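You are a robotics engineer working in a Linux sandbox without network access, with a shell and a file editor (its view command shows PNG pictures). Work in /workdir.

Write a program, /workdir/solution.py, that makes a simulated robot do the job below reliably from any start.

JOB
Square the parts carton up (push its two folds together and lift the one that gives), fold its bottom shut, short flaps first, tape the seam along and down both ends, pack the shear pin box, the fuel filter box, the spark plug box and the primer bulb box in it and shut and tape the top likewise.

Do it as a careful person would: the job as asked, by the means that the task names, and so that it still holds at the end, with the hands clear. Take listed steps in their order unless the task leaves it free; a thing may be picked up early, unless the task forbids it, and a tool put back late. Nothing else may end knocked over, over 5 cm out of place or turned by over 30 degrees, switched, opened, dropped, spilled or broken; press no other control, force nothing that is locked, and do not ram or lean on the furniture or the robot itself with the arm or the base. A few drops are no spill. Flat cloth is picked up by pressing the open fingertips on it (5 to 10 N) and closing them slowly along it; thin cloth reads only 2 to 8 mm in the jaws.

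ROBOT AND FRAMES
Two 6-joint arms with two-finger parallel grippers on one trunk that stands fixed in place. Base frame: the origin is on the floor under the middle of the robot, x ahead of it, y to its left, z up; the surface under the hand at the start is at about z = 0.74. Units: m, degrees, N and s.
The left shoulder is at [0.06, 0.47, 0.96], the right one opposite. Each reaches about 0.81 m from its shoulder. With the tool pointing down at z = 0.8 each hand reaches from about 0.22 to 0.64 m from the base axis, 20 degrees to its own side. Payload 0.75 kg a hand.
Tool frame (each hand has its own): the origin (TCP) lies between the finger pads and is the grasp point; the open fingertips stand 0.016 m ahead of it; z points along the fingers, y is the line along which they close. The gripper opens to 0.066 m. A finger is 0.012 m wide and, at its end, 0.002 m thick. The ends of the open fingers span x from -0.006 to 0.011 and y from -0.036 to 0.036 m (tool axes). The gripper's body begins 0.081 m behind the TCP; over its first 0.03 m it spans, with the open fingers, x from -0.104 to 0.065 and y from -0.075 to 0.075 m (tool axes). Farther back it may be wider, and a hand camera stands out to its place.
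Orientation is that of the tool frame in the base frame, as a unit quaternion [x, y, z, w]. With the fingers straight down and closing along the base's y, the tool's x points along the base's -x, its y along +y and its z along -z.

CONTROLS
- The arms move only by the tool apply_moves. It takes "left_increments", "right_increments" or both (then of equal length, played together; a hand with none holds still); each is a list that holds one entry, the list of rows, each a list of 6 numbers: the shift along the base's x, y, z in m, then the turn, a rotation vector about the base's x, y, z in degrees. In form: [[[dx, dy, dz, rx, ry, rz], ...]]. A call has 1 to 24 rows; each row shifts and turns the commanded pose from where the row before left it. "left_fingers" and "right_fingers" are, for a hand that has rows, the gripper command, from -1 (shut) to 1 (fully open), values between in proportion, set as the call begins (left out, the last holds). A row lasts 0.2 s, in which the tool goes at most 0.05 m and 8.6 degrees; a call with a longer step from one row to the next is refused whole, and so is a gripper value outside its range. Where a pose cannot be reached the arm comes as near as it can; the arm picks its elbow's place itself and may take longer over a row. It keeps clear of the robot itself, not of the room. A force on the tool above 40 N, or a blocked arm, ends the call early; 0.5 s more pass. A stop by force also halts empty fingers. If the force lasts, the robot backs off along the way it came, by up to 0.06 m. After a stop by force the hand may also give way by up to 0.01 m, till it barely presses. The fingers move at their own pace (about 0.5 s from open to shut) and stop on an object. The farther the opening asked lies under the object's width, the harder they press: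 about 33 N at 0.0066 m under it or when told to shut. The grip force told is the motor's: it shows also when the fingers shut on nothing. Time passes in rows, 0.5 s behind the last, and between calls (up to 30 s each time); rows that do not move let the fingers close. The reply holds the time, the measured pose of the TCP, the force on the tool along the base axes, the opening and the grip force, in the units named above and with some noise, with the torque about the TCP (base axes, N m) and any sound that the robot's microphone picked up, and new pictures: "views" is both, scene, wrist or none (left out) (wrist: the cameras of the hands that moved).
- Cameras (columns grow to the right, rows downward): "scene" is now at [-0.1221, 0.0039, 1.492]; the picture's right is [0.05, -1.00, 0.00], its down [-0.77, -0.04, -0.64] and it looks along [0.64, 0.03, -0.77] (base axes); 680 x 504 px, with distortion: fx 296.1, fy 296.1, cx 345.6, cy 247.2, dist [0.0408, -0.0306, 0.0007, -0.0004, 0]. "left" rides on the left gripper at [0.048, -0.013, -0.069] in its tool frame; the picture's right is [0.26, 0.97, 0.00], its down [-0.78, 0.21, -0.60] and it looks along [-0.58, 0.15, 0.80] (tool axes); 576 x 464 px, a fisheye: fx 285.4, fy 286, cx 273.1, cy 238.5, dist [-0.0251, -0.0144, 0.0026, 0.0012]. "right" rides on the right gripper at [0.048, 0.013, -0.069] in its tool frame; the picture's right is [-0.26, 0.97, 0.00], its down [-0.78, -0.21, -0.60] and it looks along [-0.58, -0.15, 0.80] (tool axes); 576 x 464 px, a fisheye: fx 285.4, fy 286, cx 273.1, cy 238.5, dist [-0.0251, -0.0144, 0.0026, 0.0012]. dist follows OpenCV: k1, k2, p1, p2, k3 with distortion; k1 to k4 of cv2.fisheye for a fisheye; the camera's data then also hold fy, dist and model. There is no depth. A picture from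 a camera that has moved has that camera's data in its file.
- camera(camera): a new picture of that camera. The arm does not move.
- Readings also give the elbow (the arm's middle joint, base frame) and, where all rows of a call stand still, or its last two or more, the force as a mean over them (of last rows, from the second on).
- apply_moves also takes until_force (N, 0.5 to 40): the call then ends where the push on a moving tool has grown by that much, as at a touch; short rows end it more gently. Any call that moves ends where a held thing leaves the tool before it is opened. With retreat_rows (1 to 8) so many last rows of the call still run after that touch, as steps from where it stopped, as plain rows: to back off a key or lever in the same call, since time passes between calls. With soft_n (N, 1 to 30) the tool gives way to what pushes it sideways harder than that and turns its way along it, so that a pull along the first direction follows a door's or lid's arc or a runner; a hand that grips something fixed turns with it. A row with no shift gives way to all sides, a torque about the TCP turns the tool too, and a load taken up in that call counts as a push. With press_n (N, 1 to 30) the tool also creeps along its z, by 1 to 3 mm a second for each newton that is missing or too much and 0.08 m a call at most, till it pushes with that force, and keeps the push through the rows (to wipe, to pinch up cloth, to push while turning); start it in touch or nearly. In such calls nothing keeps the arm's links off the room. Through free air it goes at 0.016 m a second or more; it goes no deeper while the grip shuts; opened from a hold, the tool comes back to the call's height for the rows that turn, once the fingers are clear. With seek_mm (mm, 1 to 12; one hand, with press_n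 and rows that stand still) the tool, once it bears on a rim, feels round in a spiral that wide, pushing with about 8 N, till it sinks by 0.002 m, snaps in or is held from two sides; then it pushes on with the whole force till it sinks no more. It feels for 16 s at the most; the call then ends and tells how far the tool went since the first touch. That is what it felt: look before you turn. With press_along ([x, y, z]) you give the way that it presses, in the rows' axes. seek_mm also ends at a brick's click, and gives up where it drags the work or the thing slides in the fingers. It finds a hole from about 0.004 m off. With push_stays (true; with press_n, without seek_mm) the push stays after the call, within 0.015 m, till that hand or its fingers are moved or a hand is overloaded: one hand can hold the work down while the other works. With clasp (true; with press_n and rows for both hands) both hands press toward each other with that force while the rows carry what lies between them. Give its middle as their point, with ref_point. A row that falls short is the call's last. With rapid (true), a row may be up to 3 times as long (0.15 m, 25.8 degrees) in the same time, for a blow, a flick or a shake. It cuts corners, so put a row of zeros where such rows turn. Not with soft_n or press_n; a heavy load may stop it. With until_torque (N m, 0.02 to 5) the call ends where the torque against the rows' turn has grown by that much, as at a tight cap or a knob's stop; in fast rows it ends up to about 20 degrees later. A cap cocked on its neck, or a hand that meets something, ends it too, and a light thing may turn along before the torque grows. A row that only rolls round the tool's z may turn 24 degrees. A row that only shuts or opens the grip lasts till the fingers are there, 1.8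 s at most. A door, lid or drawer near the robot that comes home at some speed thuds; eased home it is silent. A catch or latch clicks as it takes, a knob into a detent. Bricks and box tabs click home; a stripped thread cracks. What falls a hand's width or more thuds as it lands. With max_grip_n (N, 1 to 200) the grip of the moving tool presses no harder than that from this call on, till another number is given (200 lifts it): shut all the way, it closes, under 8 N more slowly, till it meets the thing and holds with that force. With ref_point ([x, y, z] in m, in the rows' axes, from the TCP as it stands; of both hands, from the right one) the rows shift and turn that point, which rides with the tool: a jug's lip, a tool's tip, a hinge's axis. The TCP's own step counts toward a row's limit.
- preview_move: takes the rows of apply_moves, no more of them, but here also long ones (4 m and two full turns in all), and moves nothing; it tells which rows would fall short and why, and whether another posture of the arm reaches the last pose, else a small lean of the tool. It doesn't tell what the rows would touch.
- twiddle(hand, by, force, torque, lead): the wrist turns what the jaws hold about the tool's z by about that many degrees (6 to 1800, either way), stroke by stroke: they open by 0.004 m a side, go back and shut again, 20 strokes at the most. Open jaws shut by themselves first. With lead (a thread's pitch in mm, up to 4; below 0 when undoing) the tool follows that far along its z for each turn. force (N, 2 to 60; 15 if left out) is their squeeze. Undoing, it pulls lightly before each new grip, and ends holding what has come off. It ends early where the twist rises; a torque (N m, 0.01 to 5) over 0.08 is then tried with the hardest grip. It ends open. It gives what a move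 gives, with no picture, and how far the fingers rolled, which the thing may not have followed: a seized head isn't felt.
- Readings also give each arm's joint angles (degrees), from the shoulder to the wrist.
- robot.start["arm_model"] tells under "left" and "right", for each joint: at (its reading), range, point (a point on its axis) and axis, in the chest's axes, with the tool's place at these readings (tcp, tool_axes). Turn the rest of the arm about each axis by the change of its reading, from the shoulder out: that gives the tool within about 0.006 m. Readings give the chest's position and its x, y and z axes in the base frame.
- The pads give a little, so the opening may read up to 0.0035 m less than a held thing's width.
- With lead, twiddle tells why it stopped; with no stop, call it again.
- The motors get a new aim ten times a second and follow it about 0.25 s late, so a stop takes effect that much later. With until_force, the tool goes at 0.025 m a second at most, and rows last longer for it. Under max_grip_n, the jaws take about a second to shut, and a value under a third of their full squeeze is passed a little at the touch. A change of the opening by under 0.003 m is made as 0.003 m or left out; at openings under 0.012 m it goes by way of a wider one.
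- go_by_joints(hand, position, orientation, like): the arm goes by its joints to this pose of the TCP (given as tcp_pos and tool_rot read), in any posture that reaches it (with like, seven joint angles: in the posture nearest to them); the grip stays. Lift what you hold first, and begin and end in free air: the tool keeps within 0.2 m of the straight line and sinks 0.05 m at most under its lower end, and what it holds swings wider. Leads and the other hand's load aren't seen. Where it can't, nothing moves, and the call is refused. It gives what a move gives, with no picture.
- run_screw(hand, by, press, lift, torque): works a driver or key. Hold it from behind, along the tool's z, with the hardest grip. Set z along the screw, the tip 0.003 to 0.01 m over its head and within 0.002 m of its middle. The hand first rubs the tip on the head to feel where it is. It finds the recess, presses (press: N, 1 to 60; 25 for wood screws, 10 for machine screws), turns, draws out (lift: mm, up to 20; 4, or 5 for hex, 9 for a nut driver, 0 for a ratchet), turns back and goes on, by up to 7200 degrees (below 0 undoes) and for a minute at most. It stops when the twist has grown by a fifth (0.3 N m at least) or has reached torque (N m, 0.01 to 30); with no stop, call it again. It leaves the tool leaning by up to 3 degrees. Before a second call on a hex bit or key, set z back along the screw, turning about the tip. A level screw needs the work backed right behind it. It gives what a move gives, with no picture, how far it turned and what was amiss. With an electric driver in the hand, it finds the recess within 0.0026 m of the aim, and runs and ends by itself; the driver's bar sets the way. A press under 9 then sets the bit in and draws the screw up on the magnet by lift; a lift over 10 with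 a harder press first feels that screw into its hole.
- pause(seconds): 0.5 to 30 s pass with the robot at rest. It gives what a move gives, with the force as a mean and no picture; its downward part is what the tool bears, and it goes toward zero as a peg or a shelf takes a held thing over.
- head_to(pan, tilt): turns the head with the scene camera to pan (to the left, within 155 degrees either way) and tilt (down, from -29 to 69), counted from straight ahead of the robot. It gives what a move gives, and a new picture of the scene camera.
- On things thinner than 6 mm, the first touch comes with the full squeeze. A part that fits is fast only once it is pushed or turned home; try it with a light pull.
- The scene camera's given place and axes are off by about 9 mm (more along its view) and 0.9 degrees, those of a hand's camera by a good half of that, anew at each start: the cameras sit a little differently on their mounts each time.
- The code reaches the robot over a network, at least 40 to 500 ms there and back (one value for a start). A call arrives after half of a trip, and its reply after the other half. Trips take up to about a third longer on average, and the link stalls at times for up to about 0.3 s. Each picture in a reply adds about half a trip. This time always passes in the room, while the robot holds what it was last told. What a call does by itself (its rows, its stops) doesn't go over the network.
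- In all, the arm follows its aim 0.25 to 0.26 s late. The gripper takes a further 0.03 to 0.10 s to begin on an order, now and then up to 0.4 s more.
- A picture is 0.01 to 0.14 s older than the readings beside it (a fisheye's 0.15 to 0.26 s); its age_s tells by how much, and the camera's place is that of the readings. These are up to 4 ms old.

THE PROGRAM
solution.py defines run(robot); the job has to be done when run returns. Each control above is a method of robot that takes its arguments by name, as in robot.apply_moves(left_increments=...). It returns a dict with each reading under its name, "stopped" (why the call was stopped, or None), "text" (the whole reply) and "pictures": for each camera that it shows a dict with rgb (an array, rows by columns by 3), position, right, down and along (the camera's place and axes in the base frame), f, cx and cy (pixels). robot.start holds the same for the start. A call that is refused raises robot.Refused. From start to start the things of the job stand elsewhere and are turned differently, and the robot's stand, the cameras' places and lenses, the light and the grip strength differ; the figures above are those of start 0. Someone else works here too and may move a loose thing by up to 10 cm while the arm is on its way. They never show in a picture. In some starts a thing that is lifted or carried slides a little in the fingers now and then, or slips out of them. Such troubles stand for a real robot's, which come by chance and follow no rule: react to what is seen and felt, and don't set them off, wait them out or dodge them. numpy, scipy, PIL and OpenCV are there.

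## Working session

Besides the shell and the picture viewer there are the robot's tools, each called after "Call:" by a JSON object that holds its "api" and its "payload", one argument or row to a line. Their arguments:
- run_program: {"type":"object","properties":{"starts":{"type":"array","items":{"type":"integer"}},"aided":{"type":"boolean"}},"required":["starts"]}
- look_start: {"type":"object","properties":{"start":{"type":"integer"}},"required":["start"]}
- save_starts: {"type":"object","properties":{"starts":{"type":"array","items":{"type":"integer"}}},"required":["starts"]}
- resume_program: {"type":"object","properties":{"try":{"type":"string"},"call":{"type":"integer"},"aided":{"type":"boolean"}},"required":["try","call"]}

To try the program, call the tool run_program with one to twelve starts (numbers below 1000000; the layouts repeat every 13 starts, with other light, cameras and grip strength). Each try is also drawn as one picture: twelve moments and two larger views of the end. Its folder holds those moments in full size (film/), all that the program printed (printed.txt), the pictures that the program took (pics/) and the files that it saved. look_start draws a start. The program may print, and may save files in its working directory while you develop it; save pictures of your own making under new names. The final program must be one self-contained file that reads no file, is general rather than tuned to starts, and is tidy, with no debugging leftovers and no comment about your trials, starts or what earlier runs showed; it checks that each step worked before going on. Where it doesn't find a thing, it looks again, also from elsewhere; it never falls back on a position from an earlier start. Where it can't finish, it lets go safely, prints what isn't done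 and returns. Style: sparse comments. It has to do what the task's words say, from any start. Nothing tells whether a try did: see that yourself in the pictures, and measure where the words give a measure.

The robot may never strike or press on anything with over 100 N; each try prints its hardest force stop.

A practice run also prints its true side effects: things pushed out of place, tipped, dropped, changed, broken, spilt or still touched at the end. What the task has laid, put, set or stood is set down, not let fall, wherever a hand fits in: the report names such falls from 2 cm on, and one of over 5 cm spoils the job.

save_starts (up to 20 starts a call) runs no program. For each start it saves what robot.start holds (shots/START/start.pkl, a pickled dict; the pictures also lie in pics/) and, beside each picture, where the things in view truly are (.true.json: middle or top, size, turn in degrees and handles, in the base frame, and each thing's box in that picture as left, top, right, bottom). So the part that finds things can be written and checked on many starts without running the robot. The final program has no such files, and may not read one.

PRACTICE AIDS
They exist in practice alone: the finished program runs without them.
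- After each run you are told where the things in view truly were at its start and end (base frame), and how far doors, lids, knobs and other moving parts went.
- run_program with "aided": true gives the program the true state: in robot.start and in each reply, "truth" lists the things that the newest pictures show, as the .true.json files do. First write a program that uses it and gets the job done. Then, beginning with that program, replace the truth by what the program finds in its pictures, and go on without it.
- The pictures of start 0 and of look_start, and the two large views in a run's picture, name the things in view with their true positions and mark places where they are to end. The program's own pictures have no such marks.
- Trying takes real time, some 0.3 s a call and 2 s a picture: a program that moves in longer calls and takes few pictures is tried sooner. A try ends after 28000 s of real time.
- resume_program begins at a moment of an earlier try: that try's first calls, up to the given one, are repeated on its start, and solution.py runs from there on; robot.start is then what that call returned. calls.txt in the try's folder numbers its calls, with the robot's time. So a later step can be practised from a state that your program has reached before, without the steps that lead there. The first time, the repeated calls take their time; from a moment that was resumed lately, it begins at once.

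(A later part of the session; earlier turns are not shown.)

```bash
cd /workdir; sed -n 362,400p dev/core.py; sed -n '/^\[38[0-9]\]\|^\[39[0-9]\]\|^\[40[0-9]\]\|^\[41[0-5]\]/p' runs/096_start6/trace.txt | cut -d' ' -f1,2,4- | sed 's/<[a-z_]*:[0-9]*//' | tr '\n' ';'; echo; echo; sed -n '/^\[49[0-9]\]\|^\[50[0-9]\]\|^\[51[0-9]\]/p' runs/096_start6/trace.txt | cut -d' ' -f1,2,4- | sed 's/<[a-z_]*:[0-9]*//' | tr '\n' ';'; grep -n "" dev/work.py | sed -n 540,582p
```

```text
SURVEY = [(.27, .45, 1.08, -10, -10, 0), (.26, .40, 1.08, 80, 55, 130), (.35, .16, 1.04, 80, 60, 100),
          (.40, .35, 1.12, 40, 55, -150), (.38, .15, 1.06, -30, -20, 20), (.30, .20, 1.12, 40, -10, 30),
          (.25, .29, 1.12, -10, 65, -150), (.32, .17, 1.03, -30, 60, 140), (.40, .17, 1.05, -20, -20, -110),
          (.40, .32, 1.06, 35, -20, 0)]


def survey_joints(hand, x, y, z, head, tilt, roll):
    s = SIDE[hand]
    return inverse(hand, vec(x, s * y, z), aim(-s * head, tilt, -s * roll))


def survey(bot):
    views = []
    for k, stop in enumerate(SURVEY):
        targets = {h: survey_joints(h, *stop) for h in HANDS}
        if k == 0:
            for h in HANDS:
                p, R = bot.goal(h)
                bot.move(h, vec(p[0], p[1], 1.08), grip=1, step=.04, hold=0)
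                bot.anchor(h, targets[h])
        else:
            bot.play(bot.between({h: bot.arm[h].q for h in HANDS}, targets))
        views += bot.look(*HANDS)
    return views


def clear_pixels(views):
    """Where pictures taken with open fingers show the room, not the fingers or the lens rim."""
    bright = np.array([cv2.GaussianBlur(v.rgb.max(2), (0, 0), 1) for v in views])
    level = np.median(bright, 0)
    return level > .5 * np.percentile(level, 80)


def feature_tracks(views, features, tolerance):
    parent = {}

    def root(a):
        while parent.setdefault(a, a) != a:
            parent[a] = a = parent[parent[a]]
[380] tape:546 q41,25,64,20,43,-41 e4,-3,3 F8,0,-4 w22.4 rip;[381] tape:548 q42,25,58,18,48,-38 e1,-2,5 F4,0,-5 w22.4 rip;[382] tape:550 q42,25,57,19,50,-36 e-7,2,10 F-3,-4,-8 w21.8 rip;[383] tape:553 q42,25,54,17,52,-35 e0,-1,4 F7,7,0 w21.8 ;[384] along_lid:517 q43,24,57,17,51,-35 e-3,-1,2 F3,2,4 w21.8 rip;[385] along_lid:517 q43,24,57,17,51,-35 e-4,-2,0 F4,2,5 w21.8 ;[386] tape:557 q45,23,60,15,49,-32 e-5,0,0 F-1,-1,-1 w21.8 rip;[387] along_lid:517 q42,25,56,25,55,-32 e-5,0,0 F-4,-3,-3 w21.8 rip;[388] along_lid:517 q42,25,56,24,55,-32 e-3,-1,-1 F-4,-3,-2 w21.8 ;[389] tape:564 q30,30,90,61,67,-112 e-1,0,1 F5,-2,22 w66.0 ;[390] along_lid:517 q48,20,64,20,50,-26 e-5,0,0 F4,3,4 w21.7 rip, rip;[391] along_lid:517 q55,16,69,14,46,-18 e-4,1,-1 F2,3,4 w21.7 rip, rip;[392] tape:568 q82,17,80,-55,44,23 e59,-23,51 F0,0,7 w21.8 rip;[393] tape:568 q93,27,81,-79,57,35 e0,1,2 F1,-4,-2 w21.8 ;[394] tape:570 q98,31,75,-79,62,36 e-1,3,13 F0,-1,-4 w21.7 rip;[395] tape:570 q99,32,74,-79,63,36 e-2,3,12 F1,3,-3 w21.7 ;[396] meet_wall:526 q97,32,75,-80,63,36 e6,1,8 F-1,0,-7 w21.8 ;[397] meet_wall:526 q97,32,76,-80,62,37 e3,1,8 F-1,-2,-8 w21.8 ;[398] meet_wall:526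 q97,31,76,-80,62,37 e1,2,9 F-3,7,-3 w21.8 ;[399] meet_wall:526 q97,31,77,-80,62,37 e0,3,8 F-5,11,-2 w22.0 ;[400] meet_wall:526 q96,30,77,-80,61,37 e-1,3,9 F-5,8,-3 w22.2 ;[401] meet_wall:526 q96,30,78,-80,61,37 e-1,3,9 F-5,11,-4 w22.7 ;[402] meet_wall:526 q96,29,78,-79,61,36 e-1,2,7 F-4,4,-6 w23.2 ;[403] meet_wall:526 q95,28,78,-79,60,35 e-4,2,7 F-4,3,-6 w23.4 rip;[404] meet_wall:526 q95,28,78,-79,60,35 e-5,4,9 F-4,3,-5 w23.6 ;[405] meet_wall:526 q94,27,78,-80,59,34 e-3,3,16 F-6,10,0 w23.8 rip;[406] tape:574 q95,27,80,-83,58,37 e-9,6,32 F-9,10,7 w23.6 ;[408] withdraw:66 q30,29,90,60,67,-110 e-2,0,1 F-6,3,2 w66.0 |r q95,27,79,-85,59,39 e0,2,13 F-1,5,-3 w23.6 ;[409] rise:55 q95,24,69,-77,61,23 e0,1,7 F-1,2,-4 w23.6 ;[410] anchor:268 q95,24,69,-76,61,22 e-1,0,4 F-1,4,-2 w23.6 ;[411] lay_gun:485 q29,-20,111,-2,78,2 e3,4,-1 F-1,-1,4 w66.0 ;[412] lay_gun:485 q15,11,71,37,44,-69 e-36,-11,138 F4,1,-2 w22.8 snap;[413] lay_gun:485 q15,24,71,38,44,-70 e0,-1,2 F1,1,0 w21.8 ;[414] lay_gun:486 q15,28,81,50,33,-85 e1,-2,4 F-1,0,-4 w21.8 ;[415] lay_gun:488 q27,43,73,-19,35,-108 e-1,1,65 F1,1,0 w21.8 ;

[491] settle:352 q31,47,76,-48,34,-105 e0,0,1 F0,-1,0 w66.0 ;[492] grip_gun:454 q31,51,76,-53,31,-99 e0,-1,-1 F-3,-2,0 w66.0 ;[493] grip_gun:455 q31,51,76,-53,32,-99 e0,0,-1 F6,3,-2 w21.8 ;[494] take_gun:478 q17,33,75,29,40,-92 e1,-1,-22 F15,4,-6 w21.8 ;[495] take_gun:478 q15,30,82,53,32,-89 e2,-1,-6 F14,4,-5 w21.7 ;[496] take_gun:480 q15,25,71,38,44,-70 e2,0,-6 F4,0,-5 w21.7 ;[497] tape:540 q44,17,111,89,25,-109 e-1,3,2 F4,-2,4 w66.0 ;[498] tape:541 q37,34,41,22,58,-40 e0,1,-2 F-14,-10,-11 w21.7 ;[499] tape:542 q37,31,59,26,45,-47 e2,2,-6 F4,2,-4 w21.7 ;[500] settle:352 q38,30,59,26,45,-47 e0,0,0 F9,6,0 w21.7 ;[501] meet_wall:526 q39,28,63,25,43,-46 e0,-1,-2 F6,2,-3 w21.8 ;[502] meet_wall:526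 q40,28,64,25,43,-45 e-2,1,-3 F9,5,-3 w21.7 ;[503] meet_wall:526 q40,28,64,24,43,-45 e0,0,-4 F4,2,-5 w21.7 ;[504] meet_wall:526 q40,27,64,24,43,-45 e-2,1,-3 F8,5,-2 w21.8 ;[505] meet_wall:526 q41,27,65,24,42,-44 e0,0,-3 F8,4,-3 w21.8 ;[506] meet_wall:526 q41,26,66,24,41,-44 e-2,1,-2 F4,2,-5 w21.8 ;[507] meet_wall:526 q41,26,66,23,41,-43 e0,1,-3 F9,6,-2 w21.8 ;[508] meet_wall:526 q42,26,67,23,41,-43 e-2,3,-3 F12,7,0 w21.8 ;[509] tape:546 q42,25,65,22,43,-41 e-2,1,-1 F2,-2,-7 w21.8 ;[510] tape:548 q43,25,59,20,49,-37 e-6,3,3 F-4,-4,-8 w21.8 ;[511] tape:550 q43,25,58,20,50,-36 e-8,4,6 F-7,-5,-10 w21.8 ;[512] tape:553 q43,25,54,17,52,-35 e-1,0,1 F4,3,-2 w21.8 ;[513] along_lid:517 q43,25,57,18,51,-36 e-4,0,-11 F-3,-2,-6 w21.8 ;[514] along_lid:517 q43,25,60,18,49,-38 e0,-2,-13 F2,1,-3 w21.8 ;[516] withdraw:66 q44,16,111,89,25,-109 e1,-2,17 F-3,3,-2 w66.0 |r q43,25,60,18,49,-38 e0,-1,-1 F-3,-3,-6 w21.8 ;[517] rise:55 q43,27,49,16,58,-34 e-1,-1,4 F-4,-4,-8 w21.8 ;[518] anchor:268 q43,27,49,16,58,-34 e-1,-1,5 F-3,-3,-6 w21.8 ;[519] lay_gun:485 q15,25,71,37,44,-70 e1,-2,2 F-2,0,-1 w21.8 ;540:        self.move('left', *self.on_lid(0, 15))
541:        self.travel({h: pose(end + .02, .02, -100)}, hold=0)
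542:        self.move(h, *pose(end + .014, start, -100))
543:        self.settle(h)
544:        shut = self.width(h)
545:        s, touching, got = meet_wall(end, start, -100, -1)
546:        roll((s, start + .004, -100, -3, 1.5), (s, -.03, -100, -3, 1.5))
547:        on_the_way = self.listen()
548:        roll((s, 0, -100, -3, 1.5))
549:        twist = 0
550:        roll((touching, .004, -100, -3, 1.5))
551:        for landing in np.clip(got - .021, .08, .096) - vec(0, .009):
552:            lid = 0
553:            roll((landing + .004, .024, -100, -2, 1), (landing, .022, -100))
554:            for _ in range(2):
555:                lid = along_lid(landing, -100, -1)
556:            heard = self.listen()
557:            roll((landing - .018, r, -100, -2, -8))
558:            if self.width(h) < shut + .0005:  # else the roller has slid back over the edge
559:                break
560:            roll((landing - .004, .024, -100))
561:        for drag in (-2, 0):
562:            lid = along_lid(.035, -90, drag)
563:        self.expect(heard('rip'), 'the tape does not take')
564:        self.follow({'left': [self.on_lid(0), self.on_lid(0, 0, .015), self.on_lid(.048, 0, .015),
565:                              self.on_lid(.048), self.on_lid(.048, 18)]}, step=.008)
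566:        for s in (-.02, -.075):
567:            lid = along_lid(s, -90)
568:        roll((-.078, r, -110, 0, -7), (-.078, r - .003, low, 0, -8))
569:        for s in -end - vec(.005, .013, .021):
570:            if roll((s, r - .003, low, -1, -8), (s, -.01, low))[1] < lid:
571:                break
572:        s = meet_wall(s + .006, -.01, low, 1)[0]
573:        whole = not on_the_way('snap')
574:        self.expect(roll((s, -.02, low, 3, -1), (s + .002, -.032, low, 3, -1))[1] < lid - .018, 'the roller is caught')
575:        roll((s + .004, depth, low, 3, -1))
576:        heard = self.listen()
577:        for pitch in range(low, -107, 6):
578:            if not heard('snap'):
579:                roll((s + .002, cut, pitch, 3))
580:        twist = 0
581:        roll((s - .016, -.042, -125), (s - .04, -.042, -120), (s - .04, .04, -115))
582:        return whole
```

```bash
cd /workdir; wc -l dev/core.py dev/see.py dev/work.py dev/plan.py dev/job.py; cat dev/cfg.json; cat solution.py
```

```text
   494 dev/core.py
   436 dev/see.py
   637 dev/work.py
   302 dev/plan.py
   316 dev/job.py
  2185 total
{"snap":0}
import sys; sys.path.insert(0,'/workdir/dev')
from drive import run
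```

```bash
cd /workdir; cat dev/core.py
```

```text
import cv2
import numpy as np
from scipy.optimize import least_squares
from scipy.spatial.transform import Rotation

# ---------------------------------------------------------------- geometry

X, Y, Z = np.eye(3)
HANDS = ('left', 'right')
SIDE = {'left': 1, 'right': -1}


class Failed(Exception):
    pass


class Stopped(Failed):
    pass


def vec(*v):
    return np.array(v, float)


def norm(v):
    return np.linalg.norm(v, axis=-1)


def unit(v):
    v = np.asarray(v, float)
    return v / norm(v)[..., None]


def skew(v):
    return np.cross(np.eye(3), np.asarray(v)[..., None, :])


def rot(axis, deg):
    return cv2.Rodrigues(axis * np.radians(deg))[0]


def turn(v):
    return rot(v, 1)


def turn_of(R):
    return np.degrees(Rotation.from_matrix(R).as_rotvec())


def wrap(a, period=360):
    return (a + period / 2) % period - period / 2


def heading(v):
    return np.degrees(np.arctan2(v[1], v[0]))


def cosd(a):
    return np.cos(np.radians(a))


def sind(a):
    return np.sin(np.radians(a))


def frame(z, x):
    z = unit(z)
    x = unit(x - z * (x @ z))
    return np.column_stack([x, np.cross(z, x), z])


DOWN = frame(-Z, -X)


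def aim(head, tilt=0, roll=0):
    """Tool tilted from straight down toward a heading, then rolled about its own axis."""
    return rot(Z, head) @ rot(Y, -tilt) @ DOWN @ rot(Z, roll)


# ---------------------------------------------------------------- arm model

UPPER, BEND, FORE, HAND = np.hypot(.3, .06), np.degrees(np.arctan2(.06, .3)), .3, .1997
LEVEL = frame(X, -Z)
LIMITS = np.array([[-175, 175], [-104, 70], [2, 178], [-175, 175], [-105, 126], [-175, 175.]])


def shoulder(hand):
    return vec(.06, .47 * SIDE[hand], .96)


def chain(hand, q):
    """Tool pose, and the axis and a point of every joint."""
    s, top = SIDE[hand], shoulder(hand)
    waist = rot(Z, -s * q[0])
    elbow = top + waist @ rot(Y, q[1] + BEND)[:, 2] * UPPER
    fore = waist @ rot(Y, q[1] + q[2] - 90)
    wrist = elbow + fore[:, 0] * FORE
    rolled = fore @ rot(X, -s * q[3])
    R = rolled @ rot(Y, q[4]) @ rot(X, -s * q[5]) @ LEVEL
    axes = np.array([-s * Z, waist[:, 1], waist[:, 1], -s * fore[:, 0], rolled[:, 1], -s * R[:, 2]])
    return wrist + R[:, 2] * HAND, R, axes, np.array([top, top, elbow, wrist, wrist, wrist])


def forward(hand, q):
    return chain(hand, q)[:2]


def other_wrist(q):
    return q * (1, 1, 1, 1, -1, 1) + (0, 0, 0, 180, 0, 180)


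def inverse(hand, p, R, near=None):
    """Joint angles nearest to `near` (wrist bent down without it), or None beyond the arm's length."""
    s, w = SIDE[hand], p - R[:, 2] * HAND - shoulder(hand)
    d = norm(w)
    if not .05 < d < UPPER + FORE - 1e-4:
        return None
    q1 = -s * heading(w)
    q2 = np.degrees(np.arctan2(np.hypot(w[0], w[1]), w[2])
                    - np.arccos((UPPER ** 2 + d * d - FORE ** 2) / (2 * UPPER * d))) - BEND
    q3 = 180 - np.degrees(np.arccos((UPPER ** 2 + FORE ** 2 - d * d) / (2 * UPPER * FORE))) + BEND
    M = (rot(Z, -s * q1) @ rot(Y, q2 + q3 - 90)).T @ R @ LEVEL.T
    q = vec(q1, q2, q3, -s * np.degrees(np.arctan2(M[1, 0], -M[2, 0])),
            np.degrees(np.arccos(np.clip(M[0, 0], -1, 1))), -s * np.degrees(np.arctan2(M[0, 1], M[0, 2])))
    if near is None:
        return q
    return min((near + wrap(a - near) for a in (q, other_wrist(q))), key=lambda a: norm(a - near))


def margin(q):
    return -99 if q is None else min((q - LIMITS[:, 0]).min(), (LIMITS[:, 1] - q).min())


def weight_torques(hand, q):
    p, R, axes, at = chain(hand, q)
    top, elbow, wrist = at[1:4]
    masses = [(.8, top + .7 * (elbow - top), 1), (.35, elbow + .4 * (wrist - elbow), 2),
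              (.4, elbow + .8 * (wrist - elbow), 3), (.25, wrist + .04 * R[:, 2], 4),
              (.55, wrist + R @ vec(-.01, 0, .1), 5)]
    return sum((axes * np.cross(c - at, -9.81 * m * Z)).sum(1) * (np.arange(6) <= last) for m, c, last in masses)


def trail(hand, q, way):
    """How far the soft joints rest from their command, given the way each last moved."""
    load = weight_torques(hand, q)
    sag = vec(0, .11, -.41, 0, .1, 0) + vec(0, .19, .133, .94, .5, 0) * load
    return sag - way * (vec(.17, .55, .3, .2, .2, .25) + vec(0, .078, 0, 0, 0, 0) * np.abs(load))


STIFFNESS = vec(2.75, 4.6, 4.0, 1.25, 1.4, .4)
FREE = np.zeros(6)


def wrench(force, lever):
    return np.r_[force, np.cross(lever, force)]


class Arm:
    offset = mount = bias = way = push = FREE
    load = 0, np.zeros(3)

    def __init__(self, hand):
        self.hand = hand
        self.q = self.sent = None

    def command(self, q, way):
        p, R, axes, at = chain(self.hand, q)
        w = self.push + wrench(self.load[0] * Z, R @ self.load[1])
        give = (axes * (np.cross(p - at, w[:3]) + w[3:])).sum(1) / STIFFNESS
        return forward(self.hand, q - self.offset - trail(self.hand, q, way) + self.bias + give)


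def reading(reply, hand):
    return (np.array(reply[hand + '_tcp_pos']), Rotation.from_quat(reply[hand + '_tool_rot']).as_matrix(),
            np.delete(reply[hand + '_joint angles'], 2))


def corrected(hand, p, R, q, offset):
    (p0, R0), (p1, R1) = forward(hand, q), forward(hand, q + offset)
    return p + p1 - p0, R1 @ R0.T @ R


class View:
    """A hand camera's picture with its calibrated place."""

    def __init__(self, hand, picture, reply):
        self.hand, self.rgb = hand, picture['rgb']
        self.f, self.c = vec(picture['f'], picture.get('fy', picture['f'])), vec(picture['cx'], picture['cy'])
        self.dist = np.array(picture['dist'], float)
        self.read = reading(reply, hand)
        self.width = reply[hand + '_gripper_width']
        axes = np.column_stack([picture[k] for k in ('right', 'down', 'along')])
        p, R, _ = self.read
        self.seat = R.T @ (picture['position'] - p), R.T @ Rotation.from_matrix(axes).as_matrix()
        self.place(np.zeros(6), np.zeros(6))

    def place(self, offset, mount):
        p, R = self.tool = corrected(self.hand, *self.read, offset)
        self.p = p + R @ (self.seat[0] + mount[:3])
        self.R = R @ turn(mount[3:]) @ self.seat[1]
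        return self

    def bend(self, t):
        return 1 + np.polyval(np.r_[self.dist[::-1], 0], t * t)

    def project(self, points):
        c = (points - self.p) @ self.R
        r = norm(c[..., :2]) + 1e-12
        t = np.minimum(np.arctan2(r, c[..., 2]), 1.5)
        return c[..., :2] * (t * self.bend(t) / r)[..., None] * self.f + self.c

    def bearing(self, pixels):
        m = (pixels - self.c) / self.f
        r = t = norm(m) + 1e-12
        for _ in range(6):
            t = r / self.bend(t)
        return np.concatenate([m * (np.sin(t) / r)[..., None], np.cos(t)[..., None]], -1)

    def on_level(self, pixels, z):
        ray = self.bearing(pixels) @ self.R.T
        return self.p + ray * ((z - self.p[2]) / ray[..., 2])[..., None]


class Robot:
    """Moves the hands through true poses, making up for joint offsets, sag and friction."""

    def __init__(self, robot):
        self.api, self.reply, self.heard = robot, robot.start, []
        self.arm = {h: Arm(h) for h in HANDS}
        for h in HANDS:
            self.resync(h)

    def call(self, name, **args):
        try:
            self.reply = getattr(self.api, name)(**args)
        except self.api.Refused as refusal:
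            raise Failed(str(refusal))
        self.heard += [line for line in self.reply['text'].splitlines() if line.startswith('heard')]
        return self.reply

    def listen(self):
        """A test of whether a sound has been heard from now on."""
        start = len(self.heard)
        return lambda sound: any(sound in line for line in self.heard[start:])

    def joints(self, hand):
        return reading(self.reply, hand)[2] + self.arm[hand].offset

    def pose(self, hand):
        return corrected(hand, *reading(self.reply, hand), self.arm[hand].offset)

    def goal(self, hand):
        return forward(hand, self.arm[hand].q)

    def width(self, hand):
        return self.reply[hand + '_gripper_width']

    def resync(self, hand):
        arm = self.arm[hand]
        arm.q, arm.way, arm.bias, arm.push = self.joints(hand), FREE, FREE, FREE
        arm.sent = arm.command(arm.q, 0)

    def anchor(self, hand, q):
        """Go by joints, which also makes the controller's aim known exactly."""
        arm = self.arm[hand]
        arm.q, arm.way, arm.bias, arm.push = q, FREE, FREE, FREE
        p, R = arm.command(q, 0)
        self.call('go_by_joints', hand=hand, position=p.tolist(),
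                  orientation=Rotation.from_matrix(R).as_quat().tolist(), like=np.insert(q, 2, 0).tolist())
        arm.sent = p, R
        self.mind_stop(hand)

    def mind_stop(self, *hands):
        trouble = self.reply['stopped'] or 'out of reach' in self.reply['text'] and 'an arm has fallen short of its path'
        if trouble:
            for h in hands:
                self.resync(h)
            raise Stopped(trouble)

    def play(self, tracks, fingers=None, hold=2, **extra):
        """Run joint tracks of equal length together."""
        aims = {}
        for h, track in tracks.items():
            arm, aims[h] = self.arm[h], []
            for stop in track:
                q, arm.push = stop[:6], stop[6:] if len(stop) > 6 else FREE
                arm.way = np.clip(arm.way + (q - arm.q) / .15, -1, 1)
                arm.q = q
                aims[h].append(arm.command(q, arm.way))
            aims[h] += aims[h][-1:] * (hold - 1) + [arm.command(arm.q, 0)] * (hold > 0)
        rows = {h: [] for h in tracks}
        for step in zip(*aims.values()):
            moves = {}
            for h, (p, R) in zip(aims, step):
                arm = self.arm[h]
                moves[h] = np.r_[p - arm.sent[0], turn_of(R @ arm.sent[1].T)]
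                arm.sent = p, R
            n = 1 + int(max(max(norm(m[:3]) / .049, norm(m[3:]) / 8.5) for m in moves.values()))
            for h in rows:
                rows[h] += [(moves[h] / n).tolist()] * n
        grips = {h + '_fingers': float(v) for h, v in (fingers or {}).items()}
        for i in range(0, len(rows[h]), 24):
            self.call('apply_moves', **{h + '_increments': [r[i:i + 24]] for h, r in rows.items()}, **grips, **extra)
            self.mind_stop(*tracks)

    def trace(self, paths, step=.02, spin=6):
        """Joint tracks along straight lines through each hand's poses, which may carry a push."""
        q, push = {h: self.arm[h].q for h in paths}, {h: self.arm[h].push for h in paths}
        tracks = {h: [] for h in paths}
        for poses in zip(*paths.values()):
            legs = {}
            for h, (p, R, *rest) in zip(paths, poses):
                p0, R0 = forward(h, q[h])
                legs[h] = p0, R0, p - p0, turn_of(R @ R0.T), (rest[0] if rest else FREE) - push[h]
            n = 1 + int(max(max(norm(d) / step, norm(w) / spin, norm(f[:3]) / 3)
                            for _, _, d, w, f in legs.values()) - 1e-6)
            for h, (p0, R0, d, w, f) in legs.items():
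                for t in np.arange(1, n + 1) / n:
                    q[h], push[h] = inverse(h, p0 + t * d, turn(t * w) @ R0, q[h]), push[h] + f / n
                    if margin(q[h]) < 0:
                        raise Failed(f'the {h} hand does not reach {np.round(p0 + t * d, 3)}')
                    tracks[h].append(np.r_[q[h], push[h]])
        return tracks

    def follow(self, paths, step=.02, spin=6, **extra):
        self.play(self.trace(paths, step, spin), **extra)

    def move(self, hand, p=None, R=None, push=FREE, grip=None, **extra):
        p0, R0 = self.goal(hand)
        pose = p0 if p is None else p, R0 if R is None else R, push
        self.follow({hand: [pose]}, fingers=None if grip is None else {hand: grip}, **extra)

    def shift(self, hand, by, **extra):
        self.move(hand, self.goal(hand)[0] + by, **extra)

    def between(self, start, goal):
        """Tracks that run straight in joint space."""
        n = 1 + int(max((np.abs(q - start[h]) / vec(4, 4, 5, 7, 7, 8)).max() for h, q in goal.items()))
        return {h: np.linspace(start[h], q, n + 1)[1:] for h, q in goal.items()}

    def settle(self, *hands, within=.001):
        """Trim the command till hands that hang free are where they should be."""
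        for _ in range(3):
            off = [h for h in hands if norm(self.pose(h)[0] - self.goal(h)[0]) > within]
            if not off:
                return
            for h in off:
                arm = self.arm[h]
                miss = inverse(h, *self.goal(h), arm.q) - inverse(h, *self.pose(h), arm.q)
                arm.way = np.clip(miss / .1, -1, 1)
                arm.bias = np.clip(arm.bias + .6 * miss, -3, 3)
            self.play({h: [self.arm[h].q] for h in off}, hold=3)

    def look(self, *hands):
        reply = self.call('pause', seconds=.5)
        return [View(h, self.api.camera(camera=h)['pictures'][h], reply).place(self.arm[h].offset, self.arm[h].mount)
                for h in hands]


# ---------------------------------------------------------------- calibration

SURVEY = [(.27, .45, 1.08, -10, -10, 0), (.26, .40, 1.08, 80, 55, 130), (.35, .16, 1.04, 80, 60, 100),
          (.40, .35, 1.12, 40, 55, -150), (.38, .15, 1.06, -30, -20, 20), (.30, .20, 1.12, 40, -10, 30),
          (.25, .29, 1.12, -10, 65, -150), (.32, .17, 1.03, -30, 60, 140), (.40, .17, 1.05, -20, -20, -110),
          (.40, .32, 1.06, 35, -20, 0)]


def survey_joints(hand, x, y, z, head, tilt, roll):
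    s = SIDE[hand]
    return inverse(hand, vec(x, s * y, z), aim(-s * head, tilt, -s * roll))


def survey(bot):
    views = []
    for k, stop in enumerate(SURVEY):
        targets = {h: survey_joints(h, *stop) for h in HANDS}
        if k == 0:
            for h in HANDS:
                p, R = bot.goal(h)
                bot.move(h, vec(p[0], p[1], 1.08), grip=1, step=.04, hold=0)
                bot.anchor(h, targets[h])
        else:
            bot.play(bot.between({h: bot.arm[h].q for h in HANDS}, targets))
        views += bot.look(*HANDS)
    return views


def clear_pixels(views):
    """Where pictures taken with open fingers show the room, not the fingers or the lens rim."""
    bright = np.array([cv2.GaussianBlur(v.rgb.max(2), (0, 0), 1) for v in views])
    level = np.median(bright, 0)
    return level > .5 * np.percentile(level, 80)


def feature_tracks(views, features, tolerance):
    parent = {}

    def root(a):
        while parent.setdefault(a, a) != a:
            parent[a] = a = parent[parent[a]]
        return a

    for i, (rays, marks) in enumerate(features):
        for j, (rays2, marks2) in enumerate(features[:i]):
            alike = marks @ marks2.T
            best = alike.argmax(1)
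            gap = 1 - np.partition(alike, -2, 1)[:, -2:]
            a = np.flatnonzero((alike.argmax(0)[best] == np.arange(len(best))) & (gap[:, 1] < .58 * gap[:, 0]))
            n = np.cross(unit(views[j].p - views[i].p), rays[a] @ views[i].R.T)
            a = a[np.abs((n * (rays2[best[a]] @ views[j].R.T)).sum(1)) < tolerance * np.maximum(norm(n), .2)]
            if tolerance > .02 and len(a) > 10:
                flat = [r[:, :2] / r[:, 2:] for r in (rays[a], rays2[best[a]])]
                keep = cv2.findEssentialMat(*flat, np.eye(3), cv2.RANSAC, .999, .005)[1]
                a = a[keep[:, 0] > 0] if keep is not None else a[:0]
            if len(a) > 8:
                for k in a:
                    first = root((i, k))
                    parent[first] = root((j, best[k]))
    groups = {}
    for a in list(parent):
        groups.setdefault(root(a), []).append(a)
    groups = [g for g in groups.values() if len(g) > 2 and len({i for i, _ in g}) == len(g)]
    seen = [(i, n, features[i][0][k]) for n, g in enumerate(groups) for i, k in g]
    if len(groups) < 60:
        raise Failed('the cameras show too little to calibrate the arms')
    return [np.array(column) for column in zip(*seen)]


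def adjust(views, state, cam, point, rays):
    """Bundle adjustment of joint offsets, camera mounts and a small slack of every view."""
    n, m = len(views), point.max() + 1
    sigma = np.r_[([3] * 6 + [.005] * 3 + [.5] * 3) * 2, ([.0005] * 3 + [.07] * 3) * n]

    def total(index, size, values):
        out = np.zeros((size,) + values.shape[1:])
        np.add.at(out, index, values)
        return out

    points = None
    for k in range(16):
        chain_rule = np.zeros((n, 6, len(state)))
        for i, v in enumerate(views):
            a, own = 12 * HANDS.index(v.hand), slice(24 + 6 * i, 30 + 6 * i)
            v.place(state[a:a + 6], state[a + 6:a + 12] + state[own])
            _, R, axes, at = chain(v.hand, v.read[2] + state[a:a + 6])
            chain_rule[i, :, a:a + 6] = np.radians(np.c_[np.cross(axes, v.p - at), axes].T)
            chain_rule[i, :, a + 6:a + 12] = chain_rule[i, :, own] = np.kron(np.diag([1, np.radians(1)]), R)
        eyes = np.array([v.p for v in views])[cam]
        r = np.einsum('nij,nj->ni', np.array([v.R for v in views])[cam], rays)
        if points is None:
            across = np.eye(3) - r[:, :, None] * r[:, None]
            points = np.linalg.solve(total(point, m, across) + 1e-9 * np.eye(3),
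                                     total(point, m, across @ eyes[..., None]))[..., 0]
        far = norm(points[point] - eyes)
        u = (points[point] - eyes) / far[:, None]
        miss = (u - r)[..., None]
        w = ((far > .1) / (1 + (norm(u - r) / max(.002, .04 * .65 ** k)) ** 2) / .002 ** 2)[:, None, None]
        by_point = (np.eye(3) - u[:, :, None] * u[:, None]) / far[:, None, None]
        by_cam = np.concatenate([-by_point, skew(r)], 2)
        wp, wc = w * by_point.transpose(0, 2, 1), w * by_cam.transpose(0, 2, 1)
        spread = np.linalg.inv(total(point, m, wp @ by_point) + 30 * np.eye(3))
        pull = total(point, m, wp @ miss)[..., 0]
        link = np.zeros((n, 6, m, 3))
        link[cam, :, point] = wc @ by_point
        eased = np.einsum('nimj,mjk->nimk', link, spread).reshape(6 * n, -1)
        link, J = link.reshape(6 * n, -1), chain_rule.reshape(6 * n, -1)
        H = -eased @ link.T
        for i, block in enumerate(total(cam, n, wc @ by_cam)):
            H[6 * i:6 * i + 6, 6 * i:6 * i + 6] += block
        g = total(cam, n, wc @ miss).ravel() - eased @ pull.ravel()
        step = -np.linalg.solve(J.T @ H @ J + np.diag(sigma ** -2), J.T @ g + state / sigma ** 2)
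        points = points - np.einsum('mij,mj->mi', spread, pull + (link.T @ J @ step).reshape(m, 3))
        state = state + step
    good = norm(u - r) < .004
    return state, points[np.bincount(point, good) > 2], good.mean()


def calibrate(views):
    """Joint offsets and camera mounts of both arms, and the points seen in the room."""
    sift = cv2.SIFT_create(1500, contrastThreshold=.02, enable_precise_upscale=True)
    clear = {h: clear_pixels([v for v in views if v.hand == h]) for h in HANDS}
    features = []
    for v in views:
        mask = cv2.erode(clear[v.hand].astype(np.uint8), np.ones((9, 9)))
        spots, marks = sift.detectAndCompute(cv2.cvtColor(v.rgb, cv2.COLOR_RGB2GRAY), mask)
        small = np.array([s.size < 12 for s in spots])
        features.append((v.bearing(np.array([s.pt for s in spots])[small]),
                         np.sqrt(marks / marks.sum(1, keepdims=True))[small]))
    state = np.zeros(24 + 6 * len(views))
    for tolerance in (.2, .007):
        state, points, share = adjust(views, state, *feature_tracks(views, features, tolerance))
    if share < .6:
        raise Failed('the pictures do not agree on the calibration of the arms')
    return state[:24].reshape(2, 2, 6), points
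```

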